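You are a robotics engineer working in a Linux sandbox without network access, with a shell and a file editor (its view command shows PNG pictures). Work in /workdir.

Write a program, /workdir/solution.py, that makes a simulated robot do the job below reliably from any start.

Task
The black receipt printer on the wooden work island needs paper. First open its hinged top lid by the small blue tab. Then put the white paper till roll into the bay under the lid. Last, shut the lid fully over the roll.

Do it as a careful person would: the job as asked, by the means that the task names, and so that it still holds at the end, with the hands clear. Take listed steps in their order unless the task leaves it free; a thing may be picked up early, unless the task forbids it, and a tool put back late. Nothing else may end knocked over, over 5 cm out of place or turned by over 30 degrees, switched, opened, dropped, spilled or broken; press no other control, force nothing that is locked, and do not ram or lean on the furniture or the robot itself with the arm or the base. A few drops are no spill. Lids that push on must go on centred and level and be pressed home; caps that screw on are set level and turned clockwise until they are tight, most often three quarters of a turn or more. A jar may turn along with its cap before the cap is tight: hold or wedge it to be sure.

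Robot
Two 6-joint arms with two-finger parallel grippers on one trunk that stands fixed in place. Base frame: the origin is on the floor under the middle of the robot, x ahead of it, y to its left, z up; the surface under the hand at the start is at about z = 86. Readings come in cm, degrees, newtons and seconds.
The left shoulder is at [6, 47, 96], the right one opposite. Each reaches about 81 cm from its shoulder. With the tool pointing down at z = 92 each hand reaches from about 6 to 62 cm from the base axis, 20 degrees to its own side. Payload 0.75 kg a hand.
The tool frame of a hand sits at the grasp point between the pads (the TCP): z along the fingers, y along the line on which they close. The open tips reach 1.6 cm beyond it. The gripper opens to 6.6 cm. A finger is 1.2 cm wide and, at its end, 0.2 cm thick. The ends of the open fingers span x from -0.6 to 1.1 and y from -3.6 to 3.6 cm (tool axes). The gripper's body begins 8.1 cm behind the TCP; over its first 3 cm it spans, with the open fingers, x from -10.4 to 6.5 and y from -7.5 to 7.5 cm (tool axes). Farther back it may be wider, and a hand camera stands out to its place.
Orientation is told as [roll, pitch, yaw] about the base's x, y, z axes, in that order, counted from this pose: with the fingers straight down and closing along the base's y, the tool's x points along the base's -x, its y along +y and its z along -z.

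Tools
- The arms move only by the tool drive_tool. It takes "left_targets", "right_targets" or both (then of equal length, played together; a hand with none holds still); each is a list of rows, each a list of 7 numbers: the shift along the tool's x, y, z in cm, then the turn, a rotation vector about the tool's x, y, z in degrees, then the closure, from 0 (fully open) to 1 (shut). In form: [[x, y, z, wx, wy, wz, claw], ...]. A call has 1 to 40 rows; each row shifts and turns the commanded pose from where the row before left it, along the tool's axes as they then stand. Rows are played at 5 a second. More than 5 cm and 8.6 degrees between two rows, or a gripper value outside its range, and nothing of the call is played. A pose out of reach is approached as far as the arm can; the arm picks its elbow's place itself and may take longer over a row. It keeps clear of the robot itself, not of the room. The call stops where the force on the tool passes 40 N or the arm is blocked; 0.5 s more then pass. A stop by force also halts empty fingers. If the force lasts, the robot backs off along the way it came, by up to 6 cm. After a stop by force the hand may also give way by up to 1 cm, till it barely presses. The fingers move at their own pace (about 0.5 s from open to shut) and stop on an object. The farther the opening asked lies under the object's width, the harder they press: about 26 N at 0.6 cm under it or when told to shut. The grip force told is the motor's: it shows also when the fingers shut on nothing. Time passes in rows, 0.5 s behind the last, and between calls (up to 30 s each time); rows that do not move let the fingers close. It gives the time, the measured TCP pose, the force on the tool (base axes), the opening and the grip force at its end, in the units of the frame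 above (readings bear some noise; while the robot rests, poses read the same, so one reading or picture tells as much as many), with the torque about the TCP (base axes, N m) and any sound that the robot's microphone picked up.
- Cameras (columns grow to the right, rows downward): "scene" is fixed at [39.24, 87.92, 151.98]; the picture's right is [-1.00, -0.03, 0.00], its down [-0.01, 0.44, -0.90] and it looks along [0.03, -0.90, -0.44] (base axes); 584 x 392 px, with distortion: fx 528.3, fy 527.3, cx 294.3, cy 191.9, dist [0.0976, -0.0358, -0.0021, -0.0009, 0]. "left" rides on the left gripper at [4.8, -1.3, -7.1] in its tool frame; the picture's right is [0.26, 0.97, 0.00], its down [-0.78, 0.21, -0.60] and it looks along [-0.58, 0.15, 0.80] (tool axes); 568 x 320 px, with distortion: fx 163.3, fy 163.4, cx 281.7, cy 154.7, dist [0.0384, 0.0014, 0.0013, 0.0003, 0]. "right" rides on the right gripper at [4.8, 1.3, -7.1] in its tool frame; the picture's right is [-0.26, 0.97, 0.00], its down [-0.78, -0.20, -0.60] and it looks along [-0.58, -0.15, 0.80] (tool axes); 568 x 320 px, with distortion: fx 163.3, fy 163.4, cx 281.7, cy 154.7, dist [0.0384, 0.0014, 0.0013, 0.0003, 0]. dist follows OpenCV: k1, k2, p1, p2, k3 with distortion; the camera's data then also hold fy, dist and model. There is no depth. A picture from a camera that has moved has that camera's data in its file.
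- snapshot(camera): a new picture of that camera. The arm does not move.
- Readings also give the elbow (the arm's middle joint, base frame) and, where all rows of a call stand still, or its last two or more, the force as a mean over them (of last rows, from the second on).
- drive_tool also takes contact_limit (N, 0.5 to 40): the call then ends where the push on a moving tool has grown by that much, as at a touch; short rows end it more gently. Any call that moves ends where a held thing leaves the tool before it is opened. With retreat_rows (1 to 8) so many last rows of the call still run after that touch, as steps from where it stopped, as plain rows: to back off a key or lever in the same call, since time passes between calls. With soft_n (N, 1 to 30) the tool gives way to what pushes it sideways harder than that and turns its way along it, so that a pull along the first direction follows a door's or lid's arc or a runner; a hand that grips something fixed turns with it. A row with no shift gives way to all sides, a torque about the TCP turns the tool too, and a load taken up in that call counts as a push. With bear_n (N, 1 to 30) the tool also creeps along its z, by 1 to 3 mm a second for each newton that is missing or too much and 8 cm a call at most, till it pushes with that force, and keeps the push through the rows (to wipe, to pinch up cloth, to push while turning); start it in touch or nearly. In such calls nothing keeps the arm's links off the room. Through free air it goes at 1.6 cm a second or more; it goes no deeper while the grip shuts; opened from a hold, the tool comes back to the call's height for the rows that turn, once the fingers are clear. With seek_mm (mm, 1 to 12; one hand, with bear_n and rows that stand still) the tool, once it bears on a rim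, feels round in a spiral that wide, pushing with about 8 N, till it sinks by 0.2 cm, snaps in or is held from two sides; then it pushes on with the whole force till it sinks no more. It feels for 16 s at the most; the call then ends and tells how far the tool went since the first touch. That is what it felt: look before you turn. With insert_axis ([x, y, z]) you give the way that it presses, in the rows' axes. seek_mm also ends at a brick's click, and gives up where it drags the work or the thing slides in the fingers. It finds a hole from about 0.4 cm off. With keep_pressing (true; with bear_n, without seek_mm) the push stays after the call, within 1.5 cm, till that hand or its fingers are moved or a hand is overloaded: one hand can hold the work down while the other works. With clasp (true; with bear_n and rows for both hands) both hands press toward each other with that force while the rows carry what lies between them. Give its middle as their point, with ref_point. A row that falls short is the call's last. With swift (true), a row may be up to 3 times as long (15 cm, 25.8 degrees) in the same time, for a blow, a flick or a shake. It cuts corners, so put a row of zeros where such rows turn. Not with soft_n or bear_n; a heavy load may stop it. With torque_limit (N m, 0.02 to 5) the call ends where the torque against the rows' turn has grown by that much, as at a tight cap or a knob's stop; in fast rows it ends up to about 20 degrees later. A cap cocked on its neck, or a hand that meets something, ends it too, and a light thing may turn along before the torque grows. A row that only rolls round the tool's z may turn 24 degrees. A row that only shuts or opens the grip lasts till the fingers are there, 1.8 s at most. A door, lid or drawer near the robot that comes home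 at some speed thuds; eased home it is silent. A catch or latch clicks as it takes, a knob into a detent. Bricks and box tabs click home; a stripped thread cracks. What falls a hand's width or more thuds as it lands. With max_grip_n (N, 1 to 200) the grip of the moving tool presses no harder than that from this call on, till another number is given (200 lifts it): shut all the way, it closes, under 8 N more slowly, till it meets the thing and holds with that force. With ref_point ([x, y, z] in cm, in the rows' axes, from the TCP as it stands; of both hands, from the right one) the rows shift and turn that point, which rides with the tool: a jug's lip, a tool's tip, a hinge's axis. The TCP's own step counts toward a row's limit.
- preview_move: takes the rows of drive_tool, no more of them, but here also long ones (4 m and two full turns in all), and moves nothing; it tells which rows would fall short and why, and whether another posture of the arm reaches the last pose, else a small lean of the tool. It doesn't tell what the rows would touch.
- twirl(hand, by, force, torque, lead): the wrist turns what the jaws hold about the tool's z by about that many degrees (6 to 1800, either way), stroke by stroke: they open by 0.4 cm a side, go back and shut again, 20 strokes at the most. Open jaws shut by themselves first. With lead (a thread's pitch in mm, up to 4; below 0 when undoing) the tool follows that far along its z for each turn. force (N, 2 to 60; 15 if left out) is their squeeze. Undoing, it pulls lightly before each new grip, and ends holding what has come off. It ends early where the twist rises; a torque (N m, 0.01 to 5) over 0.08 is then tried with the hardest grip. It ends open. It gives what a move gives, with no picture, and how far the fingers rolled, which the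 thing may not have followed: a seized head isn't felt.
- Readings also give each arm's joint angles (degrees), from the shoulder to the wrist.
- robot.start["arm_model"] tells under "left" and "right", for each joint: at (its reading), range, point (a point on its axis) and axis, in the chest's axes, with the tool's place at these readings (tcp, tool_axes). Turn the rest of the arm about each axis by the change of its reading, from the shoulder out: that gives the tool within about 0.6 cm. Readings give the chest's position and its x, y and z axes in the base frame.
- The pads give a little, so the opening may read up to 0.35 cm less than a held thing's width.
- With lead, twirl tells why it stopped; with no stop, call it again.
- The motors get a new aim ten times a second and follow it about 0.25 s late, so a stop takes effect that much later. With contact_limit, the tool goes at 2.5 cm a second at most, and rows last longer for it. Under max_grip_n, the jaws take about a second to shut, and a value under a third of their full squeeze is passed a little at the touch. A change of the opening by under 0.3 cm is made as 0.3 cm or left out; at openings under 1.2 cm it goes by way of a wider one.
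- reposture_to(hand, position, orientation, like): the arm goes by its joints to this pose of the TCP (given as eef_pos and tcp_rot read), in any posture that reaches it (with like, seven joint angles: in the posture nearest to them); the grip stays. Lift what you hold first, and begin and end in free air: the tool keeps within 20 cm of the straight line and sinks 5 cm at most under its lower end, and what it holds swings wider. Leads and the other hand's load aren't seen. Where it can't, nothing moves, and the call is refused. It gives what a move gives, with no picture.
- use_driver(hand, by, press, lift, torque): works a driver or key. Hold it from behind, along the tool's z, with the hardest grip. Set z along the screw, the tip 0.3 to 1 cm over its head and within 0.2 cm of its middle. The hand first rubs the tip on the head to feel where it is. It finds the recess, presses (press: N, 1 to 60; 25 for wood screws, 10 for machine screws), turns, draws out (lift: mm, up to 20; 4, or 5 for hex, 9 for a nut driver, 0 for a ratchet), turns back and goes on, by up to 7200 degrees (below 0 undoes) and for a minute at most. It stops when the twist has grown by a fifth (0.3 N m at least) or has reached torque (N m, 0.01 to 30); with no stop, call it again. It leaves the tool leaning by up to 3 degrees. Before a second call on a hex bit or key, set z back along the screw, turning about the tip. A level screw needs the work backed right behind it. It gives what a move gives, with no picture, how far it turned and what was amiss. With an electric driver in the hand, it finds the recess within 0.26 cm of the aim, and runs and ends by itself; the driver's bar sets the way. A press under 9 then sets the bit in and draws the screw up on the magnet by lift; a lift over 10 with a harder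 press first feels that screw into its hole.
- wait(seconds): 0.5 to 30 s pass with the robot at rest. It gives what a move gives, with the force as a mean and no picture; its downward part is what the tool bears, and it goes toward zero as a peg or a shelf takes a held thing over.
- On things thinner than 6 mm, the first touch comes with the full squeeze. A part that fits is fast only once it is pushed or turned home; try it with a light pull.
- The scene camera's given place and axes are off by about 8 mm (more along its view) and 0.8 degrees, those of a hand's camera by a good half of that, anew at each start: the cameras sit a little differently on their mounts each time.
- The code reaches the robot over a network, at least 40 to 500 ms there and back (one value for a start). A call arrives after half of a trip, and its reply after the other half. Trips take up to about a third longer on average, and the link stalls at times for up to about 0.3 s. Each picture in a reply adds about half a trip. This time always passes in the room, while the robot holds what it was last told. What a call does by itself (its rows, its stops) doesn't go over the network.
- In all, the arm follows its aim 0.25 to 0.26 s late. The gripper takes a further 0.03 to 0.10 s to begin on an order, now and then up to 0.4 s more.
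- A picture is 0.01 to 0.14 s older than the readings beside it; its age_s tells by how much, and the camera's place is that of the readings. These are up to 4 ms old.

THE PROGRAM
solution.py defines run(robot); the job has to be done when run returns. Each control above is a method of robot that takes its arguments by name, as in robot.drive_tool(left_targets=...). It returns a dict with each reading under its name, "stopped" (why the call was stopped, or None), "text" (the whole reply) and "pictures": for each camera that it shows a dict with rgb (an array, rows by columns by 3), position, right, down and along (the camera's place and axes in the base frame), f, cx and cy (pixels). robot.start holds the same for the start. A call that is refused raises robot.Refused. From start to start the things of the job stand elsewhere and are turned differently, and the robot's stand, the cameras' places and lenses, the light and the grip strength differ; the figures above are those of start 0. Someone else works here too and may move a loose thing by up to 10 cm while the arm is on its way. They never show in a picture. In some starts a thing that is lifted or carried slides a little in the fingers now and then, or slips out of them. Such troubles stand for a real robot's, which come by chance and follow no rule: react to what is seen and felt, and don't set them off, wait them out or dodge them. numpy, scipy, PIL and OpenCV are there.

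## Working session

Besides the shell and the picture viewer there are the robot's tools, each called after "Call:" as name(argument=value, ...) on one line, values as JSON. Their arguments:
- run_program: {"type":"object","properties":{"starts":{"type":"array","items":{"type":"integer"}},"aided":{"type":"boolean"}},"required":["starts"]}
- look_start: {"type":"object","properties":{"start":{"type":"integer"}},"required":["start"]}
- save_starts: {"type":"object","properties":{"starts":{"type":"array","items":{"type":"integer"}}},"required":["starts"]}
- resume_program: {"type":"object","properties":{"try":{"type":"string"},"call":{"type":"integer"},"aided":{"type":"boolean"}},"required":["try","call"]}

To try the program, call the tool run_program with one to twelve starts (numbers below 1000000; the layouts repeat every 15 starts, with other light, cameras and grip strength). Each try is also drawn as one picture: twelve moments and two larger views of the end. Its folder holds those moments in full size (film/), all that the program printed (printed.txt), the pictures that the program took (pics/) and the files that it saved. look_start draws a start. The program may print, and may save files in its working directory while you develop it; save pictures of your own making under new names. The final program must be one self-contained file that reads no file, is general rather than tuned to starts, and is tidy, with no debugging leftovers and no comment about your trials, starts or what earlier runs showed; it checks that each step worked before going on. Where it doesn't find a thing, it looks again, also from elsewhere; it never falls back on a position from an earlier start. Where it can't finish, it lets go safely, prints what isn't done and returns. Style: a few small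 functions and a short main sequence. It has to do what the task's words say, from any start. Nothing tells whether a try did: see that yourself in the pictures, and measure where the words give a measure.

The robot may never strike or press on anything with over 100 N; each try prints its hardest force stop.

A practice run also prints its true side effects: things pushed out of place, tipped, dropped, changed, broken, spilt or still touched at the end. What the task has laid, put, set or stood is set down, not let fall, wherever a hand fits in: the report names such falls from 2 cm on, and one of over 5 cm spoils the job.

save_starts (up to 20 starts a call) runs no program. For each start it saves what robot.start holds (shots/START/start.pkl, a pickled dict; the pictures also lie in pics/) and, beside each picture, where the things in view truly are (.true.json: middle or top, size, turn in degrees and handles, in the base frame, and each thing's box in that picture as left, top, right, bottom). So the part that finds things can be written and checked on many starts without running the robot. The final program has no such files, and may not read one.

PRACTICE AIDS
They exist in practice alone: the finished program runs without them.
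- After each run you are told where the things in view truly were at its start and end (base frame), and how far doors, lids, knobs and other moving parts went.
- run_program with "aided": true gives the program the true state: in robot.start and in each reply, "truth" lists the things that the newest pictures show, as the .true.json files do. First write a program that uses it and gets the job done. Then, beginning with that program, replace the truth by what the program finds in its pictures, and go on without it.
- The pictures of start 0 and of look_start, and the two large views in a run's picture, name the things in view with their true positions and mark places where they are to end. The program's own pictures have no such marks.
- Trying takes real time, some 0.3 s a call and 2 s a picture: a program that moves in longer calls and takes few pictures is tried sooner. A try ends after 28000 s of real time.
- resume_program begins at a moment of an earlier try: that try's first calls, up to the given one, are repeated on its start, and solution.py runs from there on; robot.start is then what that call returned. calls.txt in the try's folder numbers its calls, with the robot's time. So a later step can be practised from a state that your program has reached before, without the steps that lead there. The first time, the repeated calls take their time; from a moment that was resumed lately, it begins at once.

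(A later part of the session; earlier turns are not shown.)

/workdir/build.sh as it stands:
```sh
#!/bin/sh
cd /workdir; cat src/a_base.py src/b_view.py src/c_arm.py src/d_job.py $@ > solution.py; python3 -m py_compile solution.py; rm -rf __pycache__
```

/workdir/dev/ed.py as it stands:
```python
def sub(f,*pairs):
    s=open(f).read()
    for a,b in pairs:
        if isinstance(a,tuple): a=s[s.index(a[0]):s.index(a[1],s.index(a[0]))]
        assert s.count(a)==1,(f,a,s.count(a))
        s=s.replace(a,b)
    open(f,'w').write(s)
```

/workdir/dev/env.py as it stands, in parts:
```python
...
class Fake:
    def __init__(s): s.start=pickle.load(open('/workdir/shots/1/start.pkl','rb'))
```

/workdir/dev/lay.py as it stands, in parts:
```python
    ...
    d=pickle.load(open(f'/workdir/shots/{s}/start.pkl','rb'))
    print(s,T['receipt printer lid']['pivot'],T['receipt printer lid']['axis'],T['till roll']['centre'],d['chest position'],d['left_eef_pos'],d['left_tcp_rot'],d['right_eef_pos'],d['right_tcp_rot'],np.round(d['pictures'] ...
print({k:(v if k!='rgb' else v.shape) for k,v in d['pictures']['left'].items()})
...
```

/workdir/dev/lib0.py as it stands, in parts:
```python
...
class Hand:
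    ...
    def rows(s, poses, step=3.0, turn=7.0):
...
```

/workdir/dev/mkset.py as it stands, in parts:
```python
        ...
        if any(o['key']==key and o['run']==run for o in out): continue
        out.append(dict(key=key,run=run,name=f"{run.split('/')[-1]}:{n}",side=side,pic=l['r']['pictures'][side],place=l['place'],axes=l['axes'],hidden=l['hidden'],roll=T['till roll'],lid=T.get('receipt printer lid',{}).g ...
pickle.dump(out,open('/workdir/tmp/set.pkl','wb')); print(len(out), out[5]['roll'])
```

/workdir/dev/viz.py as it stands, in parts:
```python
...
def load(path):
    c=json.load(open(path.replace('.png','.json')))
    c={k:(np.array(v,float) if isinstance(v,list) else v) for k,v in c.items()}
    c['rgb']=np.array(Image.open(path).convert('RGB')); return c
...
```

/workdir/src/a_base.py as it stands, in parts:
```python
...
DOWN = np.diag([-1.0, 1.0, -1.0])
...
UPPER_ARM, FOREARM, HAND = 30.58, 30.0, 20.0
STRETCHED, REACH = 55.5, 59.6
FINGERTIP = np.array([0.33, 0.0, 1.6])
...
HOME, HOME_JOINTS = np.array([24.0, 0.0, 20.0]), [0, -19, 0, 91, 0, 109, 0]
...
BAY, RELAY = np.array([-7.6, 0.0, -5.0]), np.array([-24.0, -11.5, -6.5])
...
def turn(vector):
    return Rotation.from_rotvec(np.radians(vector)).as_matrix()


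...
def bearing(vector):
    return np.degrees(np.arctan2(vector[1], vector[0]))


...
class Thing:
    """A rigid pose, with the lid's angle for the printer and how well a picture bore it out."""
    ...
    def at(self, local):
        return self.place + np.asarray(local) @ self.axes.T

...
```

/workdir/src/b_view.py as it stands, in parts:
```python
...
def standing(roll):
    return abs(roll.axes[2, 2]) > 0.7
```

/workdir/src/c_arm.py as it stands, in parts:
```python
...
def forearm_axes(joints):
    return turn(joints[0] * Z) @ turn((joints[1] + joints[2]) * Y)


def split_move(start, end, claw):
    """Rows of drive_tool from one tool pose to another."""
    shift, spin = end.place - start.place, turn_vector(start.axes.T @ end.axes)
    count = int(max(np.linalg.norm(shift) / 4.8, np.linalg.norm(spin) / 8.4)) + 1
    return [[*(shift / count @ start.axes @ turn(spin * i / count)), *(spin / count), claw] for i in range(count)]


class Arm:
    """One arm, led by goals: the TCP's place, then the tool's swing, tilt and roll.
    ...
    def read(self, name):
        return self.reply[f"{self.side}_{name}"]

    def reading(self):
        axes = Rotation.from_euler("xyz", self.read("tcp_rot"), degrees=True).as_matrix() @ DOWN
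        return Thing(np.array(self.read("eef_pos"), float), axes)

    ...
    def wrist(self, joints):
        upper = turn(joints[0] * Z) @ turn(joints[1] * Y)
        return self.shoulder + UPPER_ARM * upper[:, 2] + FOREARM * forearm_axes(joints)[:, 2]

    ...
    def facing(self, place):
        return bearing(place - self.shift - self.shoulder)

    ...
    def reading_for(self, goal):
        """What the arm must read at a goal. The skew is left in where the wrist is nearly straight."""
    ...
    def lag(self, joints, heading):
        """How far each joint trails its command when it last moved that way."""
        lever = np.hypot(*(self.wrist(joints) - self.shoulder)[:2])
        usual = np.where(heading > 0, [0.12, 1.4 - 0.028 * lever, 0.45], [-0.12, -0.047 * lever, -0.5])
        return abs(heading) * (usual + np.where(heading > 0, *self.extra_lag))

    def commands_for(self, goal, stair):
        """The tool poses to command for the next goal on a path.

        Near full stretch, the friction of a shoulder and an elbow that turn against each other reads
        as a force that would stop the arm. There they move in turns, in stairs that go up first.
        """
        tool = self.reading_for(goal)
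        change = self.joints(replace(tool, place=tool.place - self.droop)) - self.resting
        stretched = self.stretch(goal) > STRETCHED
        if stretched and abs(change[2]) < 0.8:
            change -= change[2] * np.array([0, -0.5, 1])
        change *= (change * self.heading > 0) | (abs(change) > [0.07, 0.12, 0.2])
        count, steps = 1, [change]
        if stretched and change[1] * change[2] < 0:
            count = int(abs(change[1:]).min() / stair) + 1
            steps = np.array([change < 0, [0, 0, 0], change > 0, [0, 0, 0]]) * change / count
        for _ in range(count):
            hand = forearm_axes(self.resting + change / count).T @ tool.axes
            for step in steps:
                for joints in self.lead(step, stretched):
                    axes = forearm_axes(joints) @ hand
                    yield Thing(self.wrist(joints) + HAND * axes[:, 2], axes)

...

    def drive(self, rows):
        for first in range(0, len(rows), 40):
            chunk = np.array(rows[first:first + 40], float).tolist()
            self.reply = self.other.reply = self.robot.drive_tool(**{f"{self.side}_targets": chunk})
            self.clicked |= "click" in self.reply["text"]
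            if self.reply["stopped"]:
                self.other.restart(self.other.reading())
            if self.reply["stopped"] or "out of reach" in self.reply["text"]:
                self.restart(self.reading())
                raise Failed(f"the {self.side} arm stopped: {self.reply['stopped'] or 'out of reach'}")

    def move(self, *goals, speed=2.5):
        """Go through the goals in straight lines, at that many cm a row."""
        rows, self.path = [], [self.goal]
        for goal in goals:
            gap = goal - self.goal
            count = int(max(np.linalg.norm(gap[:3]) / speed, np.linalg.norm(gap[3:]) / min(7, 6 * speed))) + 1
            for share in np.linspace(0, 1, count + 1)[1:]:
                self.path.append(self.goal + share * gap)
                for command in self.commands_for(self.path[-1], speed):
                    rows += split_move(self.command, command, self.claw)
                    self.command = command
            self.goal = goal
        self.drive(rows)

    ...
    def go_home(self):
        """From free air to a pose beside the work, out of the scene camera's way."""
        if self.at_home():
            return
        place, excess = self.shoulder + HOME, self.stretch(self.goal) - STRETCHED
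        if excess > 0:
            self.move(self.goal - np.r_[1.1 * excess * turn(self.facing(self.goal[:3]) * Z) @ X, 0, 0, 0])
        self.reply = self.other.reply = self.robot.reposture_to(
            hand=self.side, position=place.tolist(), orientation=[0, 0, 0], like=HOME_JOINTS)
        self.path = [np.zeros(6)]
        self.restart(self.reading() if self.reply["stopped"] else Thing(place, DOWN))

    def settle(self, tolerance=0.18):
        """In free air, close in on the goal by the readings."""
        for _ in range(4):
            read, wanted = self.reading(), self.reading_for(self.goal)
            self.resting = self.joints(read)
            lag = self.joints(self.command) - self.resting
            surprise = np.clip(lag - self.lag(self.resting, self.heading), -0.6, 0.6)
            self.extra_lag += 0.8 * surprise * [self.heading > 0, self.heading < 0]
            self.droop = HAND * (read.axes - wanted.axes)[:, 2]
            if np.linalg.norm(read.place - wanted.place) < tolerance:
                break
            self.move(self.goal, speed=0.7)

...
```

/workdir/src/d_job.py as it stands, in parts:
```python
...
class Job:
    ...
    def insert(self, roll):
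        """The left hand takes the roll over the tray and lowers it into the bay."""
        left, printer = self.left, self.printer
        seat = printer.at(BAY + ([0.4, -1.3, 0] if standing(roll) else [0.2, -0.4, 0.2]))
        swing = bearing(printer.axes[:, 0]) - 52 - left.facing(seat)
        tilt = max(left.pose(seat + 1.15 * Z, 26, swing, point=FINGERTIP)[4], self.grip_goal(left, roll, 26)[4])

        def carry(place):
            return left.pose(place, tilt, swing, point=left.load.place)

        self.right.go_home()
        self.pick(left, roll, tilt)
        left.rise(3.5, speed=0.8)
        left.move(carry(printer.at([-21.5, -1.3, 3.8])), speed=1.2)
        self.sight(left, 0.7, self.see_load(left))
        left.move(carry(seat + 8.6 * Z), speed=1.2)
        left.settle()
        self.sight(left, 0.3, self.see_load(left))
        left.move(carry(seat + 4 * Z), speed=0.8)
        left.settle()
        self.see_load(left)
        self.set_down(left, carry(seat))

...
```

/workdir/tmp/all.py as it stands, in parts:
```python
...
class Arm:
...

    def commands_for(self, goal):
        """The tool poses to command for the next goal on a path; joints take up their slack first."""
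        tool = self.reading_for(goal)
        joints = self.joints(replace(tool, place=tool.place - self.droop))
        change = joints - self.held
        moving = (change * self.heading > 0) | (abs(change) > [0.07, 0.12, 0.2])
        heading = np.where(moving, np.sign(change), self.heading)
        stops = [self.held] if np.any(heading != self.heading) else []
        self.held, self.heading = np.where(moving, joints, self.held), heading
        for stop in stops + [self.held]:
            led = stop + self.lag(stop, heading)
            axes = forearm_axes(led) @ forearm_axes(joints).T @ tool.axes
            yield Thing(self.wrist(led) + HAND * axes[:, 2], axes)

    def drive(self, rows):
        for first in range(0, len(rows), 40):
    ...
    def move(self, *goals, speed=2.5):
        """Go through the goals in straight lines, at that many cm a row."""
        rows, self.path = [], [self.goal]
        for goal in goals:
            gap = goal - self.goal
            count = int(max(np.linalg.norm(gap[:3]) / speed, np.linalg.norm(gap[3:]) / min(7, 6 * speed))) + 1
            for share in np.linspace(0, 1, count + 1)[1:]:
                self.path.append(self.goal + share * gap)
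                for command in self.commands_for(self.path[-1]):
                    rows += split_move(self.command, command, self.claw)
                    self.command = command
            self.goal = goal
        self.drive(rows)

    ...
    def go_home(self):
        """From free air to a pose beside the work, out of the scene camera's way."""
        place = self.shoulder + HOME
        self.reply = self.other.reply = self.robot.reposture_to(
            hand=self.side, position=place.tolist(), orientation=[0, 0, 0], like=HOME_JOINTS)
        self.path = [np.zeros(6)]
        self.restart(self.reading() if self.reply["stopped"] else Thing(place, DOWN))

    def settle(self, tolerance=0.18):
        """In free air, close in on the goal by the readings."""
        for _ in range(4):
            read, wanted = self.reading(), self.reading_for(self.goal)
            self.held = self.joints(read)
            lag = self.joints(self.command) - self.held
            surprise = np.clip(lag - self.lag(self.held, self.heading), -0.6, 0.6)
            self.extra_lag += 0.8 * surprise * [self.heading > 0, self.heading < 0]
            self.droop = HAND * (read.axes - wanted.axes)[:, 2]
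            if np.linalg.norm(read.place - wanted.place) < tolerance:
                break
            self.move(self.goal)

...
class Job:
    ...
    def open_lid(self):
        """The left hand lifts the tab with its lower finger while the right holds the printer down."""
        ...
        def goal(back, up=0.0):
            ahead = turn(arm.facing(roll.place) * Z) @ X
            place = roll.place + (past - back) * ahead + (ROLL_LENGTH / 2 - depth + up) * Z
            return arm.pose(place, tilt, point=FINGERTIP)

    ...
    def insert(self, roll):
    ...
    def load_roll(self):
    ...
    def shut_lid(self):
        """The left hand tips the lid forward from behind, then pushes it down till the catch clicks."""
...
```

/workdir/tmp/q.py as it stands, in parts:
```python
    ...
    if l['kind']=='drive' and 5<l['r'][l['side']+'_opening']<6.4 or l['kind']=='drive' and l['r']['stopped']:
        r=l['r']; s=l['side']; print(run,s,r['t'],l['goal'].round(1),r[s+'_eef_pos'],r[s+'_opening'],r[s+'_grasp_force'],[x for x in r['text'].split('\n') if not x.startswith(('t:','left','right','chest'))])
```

```bash
cd /workdir && cat > tmp/e.py <<'EOF'
import sys; sys.path.insert(0,'dev')
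from ed import sub
sub('src/a_base.py',("STRETCHED, REACH = 55.5, 59.6","REACH = 57.0"))
sub('src/c_arm.py',
(("    def commands_for(self, goal, stair):","    def drive(self, rows):"),
'''    def commands_for(self, goal):
        """The tool poses to command for the next goal on a path; joints that turn back take up their slack first."""
        tool = self.reading_for(goal)
        joints = self.joints(replace(tool, place=tool.place - self.droop))
        change = joints - self.resting
        moving = (change * self.heading > 0) | (abs(change) > [0.07, 0.12, 0.2])
        heading = np.where(moving, np.sign(change), self.heading)
        stops = [self.resting] if np.any(heading != self.heading) else []
        self.resting, self.heading = np.where(moving, joints, self.resting), heading
        for stop in stops + [self.resting]:
            led = stop + self.lag(stop, heading)
            axes = forearm_axes(led) @ forearm_axes(joints).T @ tool.axes
            yield Thing(self.wrist(led) + HAND * axes[:, 2], axes)

'''),
("self.commands_for(self.path[-1], speed)","self.commands_for(self.path[-1])"),
(("        place, excess = self.shoulder + HOME","        self.reply = self.other.reply = self.robot.reposture_to("),
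"        place = self.shoulder + HOME\n"),
("self.move(self.goal, speed=0.7)","self.move(self.goal)"),
)
EOF
python3 tmp/e.py
cat > dev/dry.py <<'EOF'
"""Kinematic dry run: singularities, reach, joint limits."""
import sys,pickle,inspect
open('/workdir/tmp/all.py','w').write(''.join(open(f'/workdir/src/{f}.py').read() for f in ('a_base','b_view','c_arm','d_job')))
exec(compile(open('/workdir/tmp/all.py').read(),'/workdir/tmp/all.py','exec'))
np.set_printoptions(precision=1, suppress=True, linewidth=200)
class R:
    Refused=KeyError
    def __init__(s):
        s.start=pickle.load(open('/workdir/shots/1/start.pkl','rb')); s.r=dict(s.start); s.r['stopped']=None; s.r['text']='click'; s.track=[]; s.q={}
    def put(s,side,t):
        s.r[side+'_eef_pos']=t.place; s.r[side+'_tcp_rot']=Rotation.from_matrix(t.axes@DOWN).as_euler('xyz',degrees=True)
    def reposture_to(s,hand,position,orientation,like):
        s.put(hand,Thing(np.array(position),DOWN)); s.q.pop(hand,None); return dict(s.r)
    def drive_tool(s,**k):
        side='left' if 'left_targets' in k else 'right'; arm=getattr(s.job,side); rows=k[side+'_targets']
        t=s.cmd.get(side) if s.q.get(side) is not None else arm.reading()
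        Q=[]
        for r in rows:
            t=Thing(t.at(r[:3]),t.axes@turn(r[3:6]))
            j=arm.joints(t); M=forearm_axes(j).T@t.axes@np.diag([1,1,1])
            a,b,c=Rotation.from_matrix(M).as_euler('ZYZ',degrees=True)
            last=s.q.get(side,np.array([0,100,0]))
            opts=[np.array([a,b,c]),np.array([(a+360)%360-180,-b,(c+360)%360-180])]
            q=min(opts,key=lambda o:abs(o[0]-last[0]))
            side_off=np.degrees(np.arcsin(M[1,2]))
            if abs(q[1])<1.5: q[0]=last[0]
            Q.append([*q,side_off,np.linalg.norm(t.at(-HAND*Z)-arm.shoulder),abs(q[0]-last[0])]); s.q[side]=q
        s.cmd[side]=t; Q=np.array(Q)
        fr=[f for f in inspect.stack() if f.function not in('drive_tool','drive','move','rise','settle','grip')][0]
        bad=(abs(Q[:,1])<10)&(abs(Q[:,3])>0.5)
        if V or bad.any() or Q[:,4].max()>57.8 or abs(Q[:,0]).max()>100 or Q[:,5].max()>25: print(' ',side[0],fr.function,fr.code_context[0].strip()[:56].ljust(56),'q45',Q[-1,:2].round(),'minq5',abs(Q[:,1]).min().round(),'maxq4',abs(Q[:,0]).max().round(),'dq4',Q[:,5].max().round(),'str',Q[:,4].max().round(1),'tilt',arm.goal[4].round(),'BAD' if bad.any() else '')
        g=arm.reading_for(arm.goal); s.put(side,g)
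        s.r[side+'_opening']=6.1 if rows[-1][6]==1 else 6.6
        s.r[side+'_grasp_force']=20 if rows[-1][6]==1 else 0
        return dict(s.r)
V=len(sys.argv)>1
import warnings; warnings.simplefilter('ignore')
L=(((65.4,.9),(40,-20)),((70.4,5.9),(53.5,-20)),((70.4,10.9),(50,-11)),((65.4,10.9),(45,-12)),((65.4,15.9),(38,-23.6)),((65.4,5.9),(40,-11.4)))
for H,roll in [L[int(i)] for i in sys.argv[1]] if V else L:
    print(H,roll)
    r=R(); r.cmd={}; job=Job(r); r.job=job; st=dict(roll=np.r_[roll,88.85])
    def fp(lid): job.printer=Thing(np.r_[H,95.4],np.eye(3),lid); return True
    job.find_printer=fp; job.sight=lambda *a,**k:True
    job.see_roll=lambda v,e=None:e or Thing(st['roll'],np.eye(3))
    def sl(arm): st['roll']=job.printer.at(RELAY if arm is job.right else BAY)
    job.see_load=sl; job.scene=lambda:None
    Arm.look=lambda s:None; Arm.settle=lambda s,t=0:None
    job.open_lid(); job.load_roll()
    try: job.shut_lid()
    except Failed as f: print(f)
EOF
python3 dev/dry.py; python3 dev/dry.py 1
```

```text
(65.4, 0.9) (40, -20)
  l tip_lid left.move(hook(printer.lid, 12.5, -2.3))                 q45 [-102.   35.] minq5 33.0 maxq4 102.0 dq4 15.0 str 50.6 tilt 80.0 
  l tip_lid left.move(hook(printer.lid, 10.5, -0.7), speed=1.0)      q45 [-98.  33.] minq5 33.0 maxq4 101.0 dq4 1.0 str 51.0 tilt 80.0 
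  l tip_lid left.move(*(hook(angle, 4.6, 2.1) for angle in np.linspa q45 [-112.   26.] minq5 26.0 maxq4 112.0 dq4 3.0 str 56.7 tilt 80.0 
  l tip_lid left.move(hook(48, 4.6, 3.0), hook(48, 15, -2.0), speed= q45 [-119.   40.] minq5 26.0 maxq4 119.0 dq4 4.0 str 49.7 tilt 80.0 
(70.4, 5.9) (53.5, -20)
  l tip_lid left.move(hook(printer.lid, 4.6, 3.4), speed=1.0)        q45 [-86.  36.] minq5 36.0 maxq4 90.0 dq4 1.0 str 58.6 tilt 85.0 
  l tip_lid left.move(*(hook(angle, 4.6, 2.1) for angle in np.linspa q45 [-102.   33.] minq5 33.0 maxq4 102.0 dq4 2.0 str 58.5 tilt 80.0 
  l tip_lid left.move(hook(48, 4.6, 3.0), hook(48, 15, -2.0), speed= q45 [-108.   45.] minq5 32.0 maxq4 108.0 dq4 3.0 str 51.6 tilt 80.0 
(70.4, 10.9) (50, -11)
  l tip_lid left.move(*(hook(angle, 4.6, 2.1) for angle in np.linspa q45 [-102.   38.] minq5 38.0 maxq4 102.0 dq4 2.0 str 56.9 tilt 80.0 
  l tip_lid left.move(hook(48, 4.6, 3.0), hook(48, 15, -2.0), speed= q45 [-104.   51.] minq5 38.0 maxq4 104.0 dq4 2.0 str 49.8 tilt 80.0 
(65.4, 10.9) (45, -12)
  l tip_lid left.move(*(hook(angle, 4.6, 2.1) for angle in np.linspa q45 [-109.   38.] minq5 37.0 maxq4 109.0 dq4 2.0 str 52.9 tilt 80.0 
  l tip_lid left.move(hook(48, 4.6, 3.0), hook(48, 15, -2.0), speed= q45 [-108.   52.] minq5 37.0 maxq4 109.0 dq4 2.0 str 45.4 tilt 80.0 
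(65.4, 15.9) (38, -23.6)
  l tip_lid left.move(*(hook(angle, 4.6, 2.1) for angle in np.linspa q45 [-106.   44.] minq5 43.0 maxq4 106.0 dq4 1.0 str 51.6 tilt 80.0 
  l tip_lid left.move(hook(48, 4.6, 3.0), hook(48, 15, -2.0), speed= q45 [-103.   57.] minq5 43.0 maxq4 105.0 dq4 2.0 str 43.9 tilt 80.0 
(65.4, 5.9) (40, -11.4)
  l tip_lid left.move(hook(printer.lid, 12.5, -2.3))                 q45 [-101.   41.] minq5 37.0 maxq4 101.0 dq4 13.0 str 48.2 tilt 80.0 
  l tip_lid left.move(hook(printer.lid, 10.5, -0.7), speed=1.0)      q45 [-99.  39.] minq5 39.0 maxq4 100.0 dq4 1.0 str 49.2 tilt 80.0 
  l tip_lid left.move(*(hook(angle, 4.6, 2.1) for angle in np.linspa q45 [-112.   32.] minq5 32.0 maxq4 112.0 dq4 2.0 str 54.6 tilt 80.0 
  l tip_lid left.move(hook(48, 4.6, 3.0), hook(48, 15, -2.0), speed= q45 [-113.   46.] minq5 32.0 maxq4 114.0 dq4 3.0 str 47.3 tilt 80.0 
(70.4, 5.9) (53.5, -20)
  r survey arm.move(arm.pose(self.printer.at([x, side * y, z]), til q45 [-0. 54.] minq5 54.0 maxq4 0.0 dq4 0.0 str 57.1 tilt 41.0 
  l survey arm.move(arm.pose(self.printer.at([x, side * y, z]), til q45 [ 0. 80.] minq5 79.0 maxq4 0.0 dq4 0.0 str 57.1 tilt 20.0 
  l lift_tab left.move(left.pose(self.printer.on_lid([-22, 12, 6], st q45 [ 50. -41.] minq5 1.0 maxq4 50.0 dq4 17.0 str 57.0 tilt 80.0 
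  r lift_tab right.move(self.over_tray(12), self.over_tray(3))        q45 [ 0. 45.] minq5 45.0 maxq4 0.0 dq4 0.0 str 56.9 tilt 32.0 
  r lift_tab right.move(self.over_tray(-2.2), speed=0.8)              q45 [ 0. 38.] minq5 38.0 maxq4 0.0 dq4 0.0 str 53.6 tilt 32.0 
  l lift_tab left.move(self.fork([-18.8, 5, -1.5], start), speed=1.5) q45 [ 47. -42.] minq5 41.0 maxq4 49.0 dq4 1.0 str 39.9 tilt 80.0 
  l lift_tab left.move(self.fork([-15.9, -0.4, -1.5], start), speed=0 q45 [ 52. -37.] minq5 37.0 maxq4 52.0 dq4 1.0 str 45.4 tilt 80.0 
  l lift_tab left.move(*arc[:8], speed=0.45)                          q45 [ 42. -45.] minq5 35.0 maxq4 54.0 dq4 1.0 str 45.6 tilt 93.0 
  l lift_tab left.move(*arc[8:], speed=1.0)                           q45 [ 47. -15.] minq5 15.0 maxq4 47.0 dq4 1.0 str 57.4 tilt 97.0 
  l lift_tab left.move(left.pose(self.printer.at([-10, 7, 16]), 90, 0 q45 [  0. -17.] minq5 16.0 maxq4 34.0 dq4 13.0 str 57.2 tilt 90.0 
  r lift_tab right.move(self.over_tray(14))                           q45 [ 0. 61.] minq5 40.0 maxq4 0.0 dq4 0.0 str 57.1 tilt 34.0 
  r lift_tab right.grip(0.0)                                          q45 [ 0. 61.] minq5 61.0 maxq4 0.0 dq4 0.0 str 57.1 tilt 34.0 
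  r look_for_roll arm.move(arm.pose(np.r_[short[:2], self.printer.place[2] q45 [-0. 59.] minq5 59.0 maxq4 0.0 dq4 0.0 str 46.5 tilt 24.0 
  r pick arm.move(self.grip_goal(arm, roll, tilt, 4, up), speed=s q45 [-0. 62.] minq5 59.0 maxq4 0.0 dq4 0.0 str 49.8 tilt 20.0 
  r pick arm.move(self.grip_goal(arm, roll, tilt, 4, up), speed=s q45 [-0. 54.] minq5 54.0 maxq4 0.0 dq4 0.0 str 49.5 tilt 20.0 
  r pick arm.move(self.grip_goal(arm, roll, tilt, 4, up), speed=s q45 [-0. 45.] minq5 45.0 maxq4 0.0 dq4 0.0 str 47.0 tilt 20.0 
  r pick arm.move(self.grip_goal(arm, roll, tilt, 3 if standing(r q45 [-0. 46.] minq5 46.0 maxq4 0.0 dq4 0.0 str 47.0 tilt 20.0 
  r pick arm.move(self.grip_goal(arm, roll, tilt), speed=0.5)     q45 [-0. 50.] minq5 47.0 maxq4 0.0 dq4 0.0 str 49.9 tilt 20.0 
  r pick arm.grip(1.0)                                            q45 [-0. 50.] minq5 50.0 maxq4 0.0 dq4 0.0 str 49.9 tilt 20.0 
  r relay self.right.rise(1.2 if self.printer.local(roll.place)[1] q45 [-0. 52.] minq5 51.0 maxq4 0.0 dq4 0.0 str 50.2 tilt 20.0 
  r put_at_relay arm.move(arm.pose(np.r_[spot[:2], roll.place[2]], tilt,  q45 [-0. 57.] minq5 52.0 maxq4 0.0 dq4 0.0 str 53.3 tilt 20.0 
  r set_down arm.move(goal + np.r_[Z, 0, 0, 0], speed=0.8)            q45 [-0. 56.] minq5 56.0 maxq4 0.0 dq4 0.0 str 53.3 tilt 20.0 
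  r set_down arm.rise(-1.3, speed=0.3)                                q45 [-0. 54.] minq5 54.0 maxq4 0.0 dq4 0.0 str 53.0 tilt 20.0 
  r set_down arm.grip(0.0)                                            q45 [-0. 54.] minq5 54.0 maxq4 0.0 dq4 0.0 str 52.6 tilt 20.0 
  r set_down arm.rise(9)                                              q45 [ 0. 70.] minq5 56.0 maxq4 0.0 dq4 0.0 str 55.7 tilt 20.0 
  l look_for_roll arm.move(arm.pose(np.r_[short[:2], self.printer.place[2] q45 [ 0. 70.] minq5 70.0 maxq4 0.0 dq4 0.0 str 55.6 tilt 24.0 
  l pick arm.move(self.grip_goal(arm, roll, tilt, 4, up), speed=s q45 [-0. 30.] minq5 30.0 maxq4 0.0 dq4 0.0 str 55.5 tilt 48.0 
  l pick arm.move(self.grip_goal(arm, roll, tilt, 4, up), speed=s q45 [ 0. 22.] minq5 22.0 maxq4 0.0 dq4 0.0 str 50.4 tilt 48.0 
  l pick arm.move(self.grip_goal(arm, roll, tilt, 4, up), speed=s q45 [ 0. 14.] minq5 14.0 maxq4 0.0 dq4 0.0 str 48.4 tilt 48.0 
  l pick arm.move(self.grip_goal(arm, roll, tilt, 3 if standing(r q45 [ 0. 15.] minq5 15.0 maxq4 0.0 dq4 0.0 str 48.8 tilt 48.0 
  l pick arm.move(self.grip_goal(arm, roll, tilt), speed=0.5)     q45 [-0. 20.] minq5 16.0 maxq4 0.0 dq4 0.0 str 51.8 tilt 48.0 
  l pick arm.grip(1.0)                                            q45 [-0. 20.] minq5 20.0 maxq4 0.0 dq4 0.0 str 51.8 tilt 48.0 
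  l insert left.rise(3.5, speed=0.8)                                q45 [-0. 25.] minq5 21.0 maxq4 0.0 dq4 0.0 str 52.5 tilt 48.0 
  l insert left.move(carry(printer.at([-21.5, -1.3, 3.8])), speed=1 q45 [-28.  34.] minq5 25.0 maxq4 28.0 dq4 3.0 str 52.2 tilt 48.0 
  l insert left.move(carry(seat + 8.6 * Z), speed=1.2)              q45 [-29.  36.] minq5 34.0 maxq4 30.0 dq4 0.0 str 57.1 tilt 56.0 
  l insert left.move(carry(seat + 4 * Z), speed=0.8)                q45 [-27.  36.] minq5 36.0 maxq4 29.0 dq4 0.0 str 57.1 tilt 52.0 
  l set_down arm.move(goal + np.r_[Z, 0, 0, 0], speed=0.8)            q45 [-25.  37.] minq5 36.0 maxq4 26.0 dq4 0.0 str 57.3 tilt 49.0 
  l set_down arm.rise(-1.3, speed=0.3)                                q45 [-26.  35.] minq5 35.0 maxq4 26.0 dq4 0.0 str 57.1 tilt 49.0 
  l set_down arm.grip(0.0)                                            q45 [-26.  35.] minq5 35.0 maxq4 26.0 dq4 0.0 str 56.9 tilt 49.0 
  l set_down arm.rise(9)                                              q45 [-30.  35.] minq5 35.0 maxq4 30.0 dq4 0.0 str 57.1 tilt 57.0 
  l look_for_roll arm.move(arm.pose(np.r_[short[:2], self.printer.place[2] q45 [ 0. 66.] minq5 37.0 maxq4 25.0 dq4 8.0 str 57.1 tilt 29.0 
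  l tip_lid left.move(left.pose(printer.at([-14, 13, 12]), 45, -25)) q45 [-29.  52.] minq5 52.0 maxq4 29.0 dq4 4.0 str 52.1 tilt 45.0 
  l tip_lid left.move(hook(printer.lid, 12.5, -2.3))                 q45 [-93.  41.] minq5 39.0 maxq4 93.0 dq4 12.0 str 51.9 tilt 80.0 
  l tip_lid left.move(hook(printer.lid, 10.5, -0.7), speed=1.0)      q45 [-90.  40.] minq5 40.0 maxq4 92.0 dq4 1.0 str 53.8 tilt 80.0 
  l tip_lid left.move(hook(printer.lid, 4.6, 3.4), speed=1.0)        q45 [-86.  36.] minq5 36.0 maxq4 90.0 dq4 1.0 str 58.6 tilt 85.0 
  l tip_lid left.move(*(hook(angle, 4.6, 2.1) for angle in np.linspa q45 [-102.   33.] minq5 33.0 maxq4 102.0 dq4 2.0 str 58.5 tilt 80.0 
  l tip_lid left.move(hook(48, 4.6, 3.0), hook(48, 15, -2.0), speed= q45 [-108.   45.] minq5 32.0 maxq4 108.0 dq4 3.0 str 51.6 tilt 80.0 
  l press_lid left.move(left.pose(printer.at([-20, 12, 14]), 28))      q45 [-0. 69.] minq5 69.0 maxq4 0.0 dq4 0.0 str 53.7 tilt 28.0 
  l press_lid left.move(left.pose(printer.on_lid([-12.5, 12, 7], start q45 [-36.  33.] minq5 33.0 maxq4 36.0 dq4 6.0 str 57.1 tilt 66.0 
  l press_lid left.move(*(push(angle, 1.2) for angle in np.linspace(st q45 [-0. 50.] minq5 35.0 maxq4 33.0 dq4 3.0 str 56.9 tilt 35.0 
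  l press_lid left.move(push(0, 9))                                    q45 [-0. 58.] minq5 52.0 maxq4 0.0 dq4 0.0 str 57.1 tilt 39.0 
  l press_lid left.grip(0.0)                                           q45 [-0. 58.] minq5 58.0 maxq4 0.0 dq4 0.0 str 57.1 tilt 39.0 
```

```bash
cd /workdir && cat > tmp/e.py <<'EOF'
import sys; sys.path.insert(0,'dev')
from ed import sub
sub('src/d_job.py',("([0.4, -1.3, 0] if standing(roll)","([-0.2, -1.0, 0] if standing(roll)"),
("bearing(printer.axes[:, 0]) - 52 - left.facing(seat)","bearing(printer.axes[:, 0]) - 38 - left.facing(seat)"))
EOF
python3 tmp/e.py; python3 dev/dry.py 014 | grep -E "^\(|insert|set_down|pick|look_for" | cut -c1-160; ./build.sh dev/debug.py
```

```text
(65.4, 0.9) (40, -20)
  r look_for_roll arm.move(arm.pose(np.r_[short[:2], self.printer.place[2] q45 [ 0. 57.] minq5 57.0 maxq4 0.0 dq4 0.0 str 46.5 tilt 24.0 
  r pick arm.move(self.grip_goal(arm, roll, tilt, 4, up), speed=s q45 [ 0. 56.] minq5 56.0 maxq4 0.0 dq4 0.0 str 40.3 tilt 20.0 
  r pick arm.move(self.grip_goal(arm, roll, tilt, 4, up), speed=s q45 [ 0. 46.] minq5 46.0 maxq4 0.0 dq4 0.0 str 39.9 tilt 20.0 
  r pick arm.move(self.grip_goal(arm, roll, tilt, 4, up), speed=s q45 [ 0. 37.] minq5 37.0 maxq4 0.0 dq4 0.0 str 36.8 tilt 20.0 
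  r pick arm.move(self.grip_goal(arm, roll, tilt, 3 if standing(r q45 [ 0. 37.] minq5 37.0 maxq4 0.0 dq4 0.0 str 36.4 tilt 20.0 
  r pick arm.move(self.grip_goal(arm, roll, tilt), speed=0.5)     q45 [-0. 39.] minq5 37.0 maxq4 0.0 dq4 0.0 str 39.2 tilt 20.0 
  r pick arm.grip(1.0)                                            q45 [-0. 39.] minq5 39.0 maxq4 0.0 dq4 0.0 str 39.2 tilt 20.0 
  r set_down arm.move(goal + np.r_[Z, 0, 0, 0], speed=0.8)            q45 [-0. 47.] minq5 47.0 maxq4 0.0 dq4 0.0 str 46.5 tilt 20.0 
  r set_down arm.rise(-1.3, speed=0.3)                                q45 [ 0. 45.] minq5 45.0 maxq4 0.0 dq4 0.0 str 46.2 tilt 20.0 
  r set_down arm.grip(0.0)                                            q45 [ 0. 45.] minq5 45.0 maxq4 0.0 dq4 0.0 str 45.8 tilt 20.0 
  r set_down arm.rise(9)                                              q45 [ 0. 60.] minq5 47.0 maxq4 0.0 dq4 0.0 str 49.4 tilt 20.0 
  l look_for_roll arm.move(arm.pose(np.r_[short[:2], self.printer.place[2] q45 [ 0. 72.] minq5 71.0 maxq4 0.0 dq4 0.0 str 56.7 tilt 24.0 
  l pick arm.move(self.grip_goal(arm, roll, tilt, 4, up), speed=s q45 [ 0. 43.] minq5 43.0 maxq4 0.0 dq4 0.0 str 56.6 tilt 42.0 
  l pick arm.move(self.grip_goal(arm, roll, tilt, 4, up), speed=s q45 [-0. 34.] minq5 34.0 maxq4 0.0 dq4 0.0 str 53.7 tilt 42.0 
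  l pick arm.move(self.grip_goal(arm, roll, tilt, 4, up), speed=s q45 [ 0. 27.] minq5 27.0 maxq4 0.0 dq4 0.0 str 51.8 tilt 42.0 
  l pick arm.move(self.grip_goal(arm, roll, tilt, 3 if standing(r q45 [ 0. 28.] minq5 28.0 maxq4 0.0 dq4 0.0 str 52.0 tilt 42.0 
  l pick arm.move(self.grip_goal(arm, roll, tilt), speed=0.5)     q45 [-0. 34.] minq5 29.0 maxq4 0.0 dq4 0.0 str 54.9 tilt 42.0 
  l pick arm.grip(1.0)                                            q45 [-0. 34.] minq5 34.0 maxq4 0.0 dq4 0.0 str 54.9 tilt 42.0 
  l insert left.rise(3.5, speed=0.8)                                q45 [-0. 39.] minq5 35.0 maxq4 0.0 dq4 0.0 str 55.7 tilt 42.0 
  l insert left.move(carry(printer.at([-21.5, -1.3, 3.8])), speed=1 q45 [ 6. 40.] minq5 38.0 maxq4 6.0 dq4 1.0 str 55.5 tilt 42.0 
  l insert left.move(carry(seat + 8.6 * Z), speed=1.2)              q45 [ 7. 40.] minq5 38.0 maxq4 7.0 dq4 0.0 str 57.1 tilt 50.0 
  l insert left.move(carry(seat + 4 * Z), speed=0.8)                q45 [ 6. 40.] minq5 40.0 maxq4 7.0 dq4 0.0 str 57.1 tilt 46.0 
  l set_down arm.move(goal + np.r_[Z, 0, 0, 0], speed=0.8)            q45 [ 6. 41.] minq5 40.0 maxq4 6.0 dq4 0.0 str 57.3 tilt 43.0 
  l set_down arm.rise(-1.3, speed=0.3)                                q45 [ 6. 39.] minq5 39.0 maxq4 6.0 dq4 0.0 str 57.1 tilt 43.0 
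  l set_down arm.grip(0.0)                                            q45 [ 6. 39.] minq5 39.0 maxq4 6.0 dq4 0.0 str 56.9 tilt 43.0 
  l set_down arm.rise(9)                                              q45 [ 7. 38.] minq5 38.0 maxq4 7.0 dq4 0.0 str 57.1 tilt 51.0 
  l look_for_roll arm.move(arm.pose(np.r_[short[:2], self.printer.place[2] q45 [ 0. 69.] minq5 42.0 maxq4 5.0 dq4 2.0 str 57.1 tilt 27.0 
(70.4, 5.9) (53.5, -20)
  r look_for_roll arm.move(arm.pose(np.r_[short[:2], self.printer.place[2] q45 [-0. 59.] minq5 59.0 maxq4 0.0 dq4 0.0 str 46.5 tilt 24.0 
  r pick arm.move(self.grip_goal(arm, roll, tilt, 4, up), speed=s q45 [-0. 62.] minq5 59.0 maxq4 0.0 dq4 0.0 str 49.8 tilt 20.0 
  r pick arm.move(self.grip_goal(arm, roll, tilt, 4, up), speed=s q45 [-0. 54.] minq5 54.0 maxq4 0.0 dq4 0.0 str 49.5 tilt 20.0 
  r pick arm.move(self.grip_goal(arm, roll, tilt, 4, up), speed=s q45 [-0. 45.] minq5 45.0 maxq4 0.0 dq4 0.0 str 47.0 tilt 20.0 
  r pick arm.move(self.grip_goal(arm, roll, tilt, 3 if standing(r q45 [-0. 46.] minq5 46.0 maxq4 0.0 dq4 0.0 str 47.0 tilt 20.0 
  r pick arm.move(self.grip_goal(arm, roll, tilt), speed=0.5)     q45 [-0. 50.] minq5 47.0 maxq4 0.0 dq4 0.0 str 49.9 tilt 20.0 
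  r pick arm.grip(1.0)                                            q45 [-0. 50.] minq5 50.0 maxq4 0.0 dq4 0.0 str 49.9 tilt 20.0 
  r set_down arm.move(goal + np.r_[Z, 0, 0, 0], speed=0.8)            q45 [-0. 56.] minq5 56.0 maxq4 0.0 dq4 0.0 str 53.3 tilt 20.0 
  r set_down arm.rise(-1.3, speed=0.3)                                q45 [-0. 54.] minq5 54.0 maxq4 0.0 dq4 0.0 str 53.0 tilt 20.0 
  r set_down arm.grip(0.0)                                            q45 [-0. 54.] minq5 54.0 maxq4 0.0 dq4 0.0 str 52.6 tilt 20.0 
  r set_down arm.rise(9)                                              q45 [ 0. 70.] minq5 56.0 maxq4 0.0 dq4 0.0 str 55.7 tilt 20.0 
  l look_for_roll arm.move(arm.pose(np.r_[short[:2], self.printer.place[2] q45 [ 0. 70.] minq5 70.0 maxq4 0.0 dq4 0.0 str 55.6 tilt 24.0 
  l pick arm.move(self.grip_goal(arm, roll, tilt, 4, up), speed=s q45 [-0. 38.] minq5 38.0 maxq4 0.0 dq4 0.0 str 55.5 tilt 44.0 
  l pick arm.move(self.grip_goal(arm, roll, tilt, 4, up), speed=s q45 [-0. 29.] minq5 29.0 maxq4 0.0 dq4 0.0 str 51.9 tilt 44.0 
  l pick arm.move(self.grip_goal(arm, roll, tilt, 4, up), speed=s q45 [-0. 22.] minq5 22.0 maxq4 0.0 dq4 0.0 str 49.9 tilt 44.0 
  l pick arm.move(self.grip_goal(arm, roll, tilt, 3 if standing(r q45 [-0. 23.] minq5 23.0 maxq4 0.0 dq4 0.0 str 50.2 tilt 44.0 
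  l pick arm.move(self.grip_goal(arm, roll, tilt), speed=0.5)     q45 [-0. 28.] minq5 24.0 maxq4 0.0 dq4 0.0 str 53.1 tilt 44.0 
  l pick arm.grip(1.0)                                            q45 [-0. 28.] minq5 28.0 maxq4 0.0 dq4 0.0 str 53.1 tilt 44.0 
  l insert left.rise(3.5, speed=0.8)                                q45 [-0. 33.] minq5 29.0 maxq4 0.0 dq4 0.0 str 53.8 tilt 44.0 
  l insert left.move(carry(printer.at([-21.5, -1.3, 3.8])), speed=1 q45 [-2. 36.] minq5 33.0 maxq4 2.0 dq4 0.0 str 53.6 tilt 44.0 
  l insert left.move(carry(seat + 8.6 * Z), speed=1.2)              q45 [-2. 37.] minq5 35.0 maxq4 2.0 dq4 0.0 str 57.1 tilt 51.0 
  l insert left.move(carry(seat + 4 * Z), speed=0.8)                q45 [-2. 37.] minq5 37.0 maxq4 2.0 dq4 0.0 str 57.1 tilt 48.0 
  l set_down arm.move(goal + np.r_[Z, 0, 0, 0], speed=0.8)            q45 [-2. 38.] minq5 37.0 maxq4 2.0 dq4 0.0 str 57.3 tilt 45.0 
  l set_down arm.rise(-1.3, speed=0.3)                                q45 [-2. 36.] minq5 36.0 maxq4 2.0 dq4 0.0 str 57.1 tilt 45.0 
  l set_down arm.grip(0.0)                                            q45 [-2. 36.] minq5 36.0 maxq4 2.0 dq4 0.0 str 56.9 tilt 45.0 
  l set_down arm.rise(9)                                              q45 [-2. 36.] minq5 35.0 maxq4 2.0 dq4 0.0 str 57.1 tilt 53.0 
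  l look_for_roll arm.move(arm.pose(np.r_[short[:2], self.printer.place[2] q45 [ 0. 66.] minq5 43.0 maxq4 1.0 dq4 1.0 str 57.1 tilt 29.0 
(65.4, 15.9) (38, -23.6)
  r look_for_roll arm.move(arm.pose(np.r_[short[:2], self.printer.place[2] q45 [ 0. 58.] minq5 58.0 maxq4 0.0 dq4 0.0 str 46.5 tilt 24.0 
  r pick arm.move(self.grip_goal(arm, roll, tilt, 4, up), speed=s q45 [-0. 56.] minq5 56.0 maxq4 0.0 dq4 0.0 str 37.3 tilt 20.0 
  r pick arm.move(self.grip_goal(arm, roll, tilt, 4, up), speed=s q45 [-0. 46.] minq5 46.0 maxq4 0.0 dq4 0.0 str 36.9 tilt 20.0 
  r pick arm.move(self.grip_goal(arm, roll, tilt, 4, up), speed=s q45 [-0. 35.] minq5 35.0 maxq4 0.0 dq4 0.0 str 33.4 tilt 20.0 
  r pick arm.move(self.grip_goal(arm, roll, tilt, 3 if standing(r q45 [-0. 35.] minq5 35.0 maxq4 0.0 dq4 0.0 str 32.9 tilt 20.0 
  r pick arm.move(self.grip_goal(arm, roll, tilt), speed=0.5)     q45 [-0. 37.] minq5 36.0 maxq4 0.0 dq4 0.0 str 35.7 tilt 20.0 
  r pick arm.grip(1.0)                                            q45 [-0. 37.] minq5 37.0 maxq4 0.0 dq4 0.0 str 35.7 tilt 20.0 
  r set_down arm.move(goal + np.r_[Z, 0, 0, 0], speed=0.8)            q45 [-0. 64.] minq5 64.0 maxq4 0.0 dq4 0.0 str 57.3 tilt 21.0 
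  r set_down arm.rise(-1.3, speed=0.3)                                q45 [-0. 62.] minq5 62.0 maxq4 0.0 dq4 0.0 str 57.2 tilt 21.0 
  r set_down arm.grip(0.0)                                            q45 [-0. 62.] minq5 62.0 maxq4 0.0 dq4 0.0 str 56.9 tilt 21.0 
  r set_down arm.rise(9)                                              q45 [-0. 63.] minq5 62.0 maxq4 0.0 dq4 0.0 str 57.1 tilt 28.0 
  l look_for_roll arm.move(arm.pose(np.r_[short[:2], self.printer.place[2] q45 [ 0. 59.] minq5 59.0 maxq4 0.0 dq4 0.0 str 46.5 tilt 24.0 
  l pick arm.move(self.grip_goal(arm, roll, tilt, 4, up), speed=s q45 [ 0. 56.] minq5 56.0 maxq4 0.0 dq4 0.0 str 48.9 tilt 26.0 
  l pick arm.move(self.grip_goal(arm, roll, tilt, 4, up), speed=s q45 [ 0. 47.] minq5 47.0 maxq4 0.0 dq4 0.0 str 48.6 tilt 26.0 
  l pick arm.move(self.grip_goal(arm, roll, tilt, 4, up), speed=s q45 [-0. 39.] minq5 39.0 maxq4 0.0 dq4 0.0 str 46.0 tilt 26.0 
  l pick arm.move(self.grip_goal(arm, roll, tilt, 3 if standing(r q45 [-0. 40.] minq5 40.0 maxq4 0.0 dq4 0.0 str 45.9 tilt 26.0 
  l pick arm.move(self.grip_goal(arm, roll, tilt), speed=0.5)     q45 [-0. 43.] minq5 40.0 maxq4 0.0 dq4 0.0 str 48.7 tilt 26.0 
  l pick arm.grip(1.0)                                            q45 [-0. 43.] minq5 43.0 maxq4 0.0 dq4 0.0 str 48.7 tilt 26.0 
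  l insert left.rise(3.5, speed=0.8)                                q45 [-0. 49.] minq5 44.0 maxq4 0.0 dq4 0.0 str 49.8 tilt 26.0 
  l insert left.move(carry(printer.at([-21.5, -1.3, 3.8])), speed=1 q45 [-4. 56.] minq5 49.0 maxq4 4.0 dq4 0.0 str 49.5 tilt 26.0 
  l insert left.move(carry(seat + 8.6 * Z), speed=1.2)              q45 [-3. 68.] minq5 56.0 maxq4 4.0 dq4 0.0 str 57.1 tilt 27.0 
  l insert left.move(carry(seat + 4 * Z), speed=0.8)                q45 [-4. 60.] minq5 60.0 maxq4 4.0 dq4 0.0 str 56.9 tilt 26.0 
  l set_down arm.move(goal + np.r_[Z, 0, 0, 0], speed=0.8)            q45 [-4. 55.] minq5 55.0 maxq4 4.0 dq4 0.0 str 55.1 tilt 26.0 
  l set_down arm.rise(-1.3, speed=0.3)                                q45 [-4. 53.] minq5 53.0 maxq4 4.0 dq4 0.0 str 54.3 tilt 26.0 
  l set_down arm.grip(0.0)                                            q45 [-4. 53.] minq5 53.0 maxq4 4.0 dq4 0.0 str 54.0 tilt 26.0 
  l set_down arm.rise(9)                                              q45 [-3. 68.] minq5 54.0 maxq4 4.0 dq4 0.0 str 57.1 tilt 27.0 
  l look_for_roll arm.move(arm.pose(np.r_[short[:2], self.printer.place[2] q45 [ 0. 62.] minq5 62.0 maxq4 3.0 dq4 1.0 str 56.9 tilt 24.0 
```

Call:
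run_program(starts=[0,3,5,6], aided=true)

```text
start 0: the program ran to its end; ended at 218 s after 114 calls; force stops 0; side effects: none; picture: runs/020_start0/film.png
truly, at the start (base frame, cm): receipt printer lid middle [57.6, 0.9, 95.5], turned to -0.0 degrees (shut 0.0, open 95.0); till roll middle [52.1, -17.6, 88.8], turned 99.0 degrees; receipt print button middle [55.4, -7.7, 91.9], slid to -0.0 (shut 0.0, open 0.3); receipt printer middle [51.2, -1.1, 90.4], turned -90.0 degrees
truly, at the end (base frame, cm): receipt printer lid middle [57.6, 0.9, 95.5], turned to -0.0 degrees (shut 0.0, open 95.0); till roll middle [58.1, -0.6, 90.3], turned 135.0 degrees; receipt roll bay top [58.0, 0.9, 87.5], turned -91.0 degrees
truly, parts that move: receipt printer lid turns from 0 (shut) to 95 (open) degrees: -0 at the start, -0 to 94.7 on the way, -0 at the end; receipt print button slides from 0 (shut) to 3 (open) mm: -0 at the start, -0 to -0 on the way, -0 at the end; maker stamp slides from 0 (shut) to 16 (open) mm: -0 at the start, -0 to -0 on the way, -0 at the end
load_roll: the roll is not where it was
The roll is in the bay and the lid is shut.

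start 3: the program ran to its end; ended at 146 s after 73 calls; force stops 0; side effects: none; picture: runs/020_start3/film.png
truly, at the start (base frame, cm): receipt printer lid middle [57.6, 5.9, 95.5], turned to -0.0 degrees (shut 0.0, open 95.0); till roll middle [39.3, -12.2, 88.8], turned 127.0 degrees
truly, at the end (base frame, cm): receipt printer lid middle [57.6, 6.0, 95.5], turned to -0.0 degrees (shut 0.0, open 95.0); till roll middle [57.6, 4.9, 90.3], turned 149.0 degrees; receipt roll bay top [58.0, 6.0, 87.5], turned -91.0 degrees
truly, parts that move: receipt printer lid turns from 0 (shut) to 95 (open) degrees: -0 at the start, -0 to 94.6 on the way, -0 at the end; receipt print button slides from 0 (shut) to 3 (open) mm: -0 at the start, -0 to -0 on the way, -0 at the end; maker stamp slides from 0 (shut) to 16 (open) mm: -0 at the start, -0 to -0 on the way, -0 at the end
The roll is in the bay and the lid is shut.

start 5: the program ran to its end; ended at 244 s after 112 calls; force stops 0; side effects: none; picture: runs/020_start5/film.png
truly, at the start (base frame, cm): receipt printer lid middle [62.6, 5.9, 95.5], turned to -0.0 degrees (shut 0.0, open 95.0); till roll middle [47.8, -19.8, 88.8], turned 70.0 degrees
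truly, at the end (base frame, cm): receipt printer lid middle [62.7, 5.9, 95.5], turned to -0.0 degrees (shut 0.0, open 95.0); till roll middle [63.2, 4.6, 90.3], turned 100.0 degrees; receipt roll bay top [63.1, 5.9, 87.5], turned -90.0 degrees
truly, parts that move: receipt printer lid turns from 0 (shut) to 95 (open) degrees: -0 at the start, -0 to 95 on the way, -0 at the end; receipt print button slides from 0 (shut) to 3 (open) mm: -0 at the start, -0 to -0 on the way, -0 at the end; maker stamp slides from 0 (shut) to 16 (open) mm: -0 at the start, -0 to -0 on the way, -0 at the end
load_roll: the roll is not where it was
The roll is in the bay and the lid is shut.

start 6: the program ran to its end; ended at 262 s after 130 calls; force stops 0; side effects: none; picture: runs/020_start6/film.png
truly, at the start (base frame, cm): receipt printer lid middle [57.6, 10.9, 95.5], turned to -0.0 degrees (shut 0.0, open 95.0); till roll middle [42.9, -11.6, 88.8], turned -151.0 degrees
truly, at the end (base frame, cm): receipt printer lid middle [57.6, 11.0, 95.5], turned to -0.0 degrees (shut 0.0, open 95.0); till roll middle [58.1, 9.8, 90.3], turned -135.0 degrees; receipt roll bay top [58.0, 11.0, 87.5], turned -92.0 degrees
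truly, parts that move: receipt printer lid turns from 0 (shut) to 95 (open) degrees: -0 at the start, -0 to 92.7 on the way, -0 at the end; receipt print button slides from 0 (shut) to 3 (open) mm: -0 at the start, -0 to -0 on the way, -0 at the end; maker stamp slides from 0 (shut) to 16 (open) mm: -0 at the start, -0 to -0 on the way, -0 at the end
load_roll: the left arm stopped: stopped in row 15 (left hand): the held thing left the tool; the commanded pose is now the measured one
load_roll: the roll is not where it was
load_roll: the left arm stopped: stopped in row 8 (left hand): the held thing left the tool; the commanded pose is now the measured one
The roll is in the bay and the lid is shut.
```

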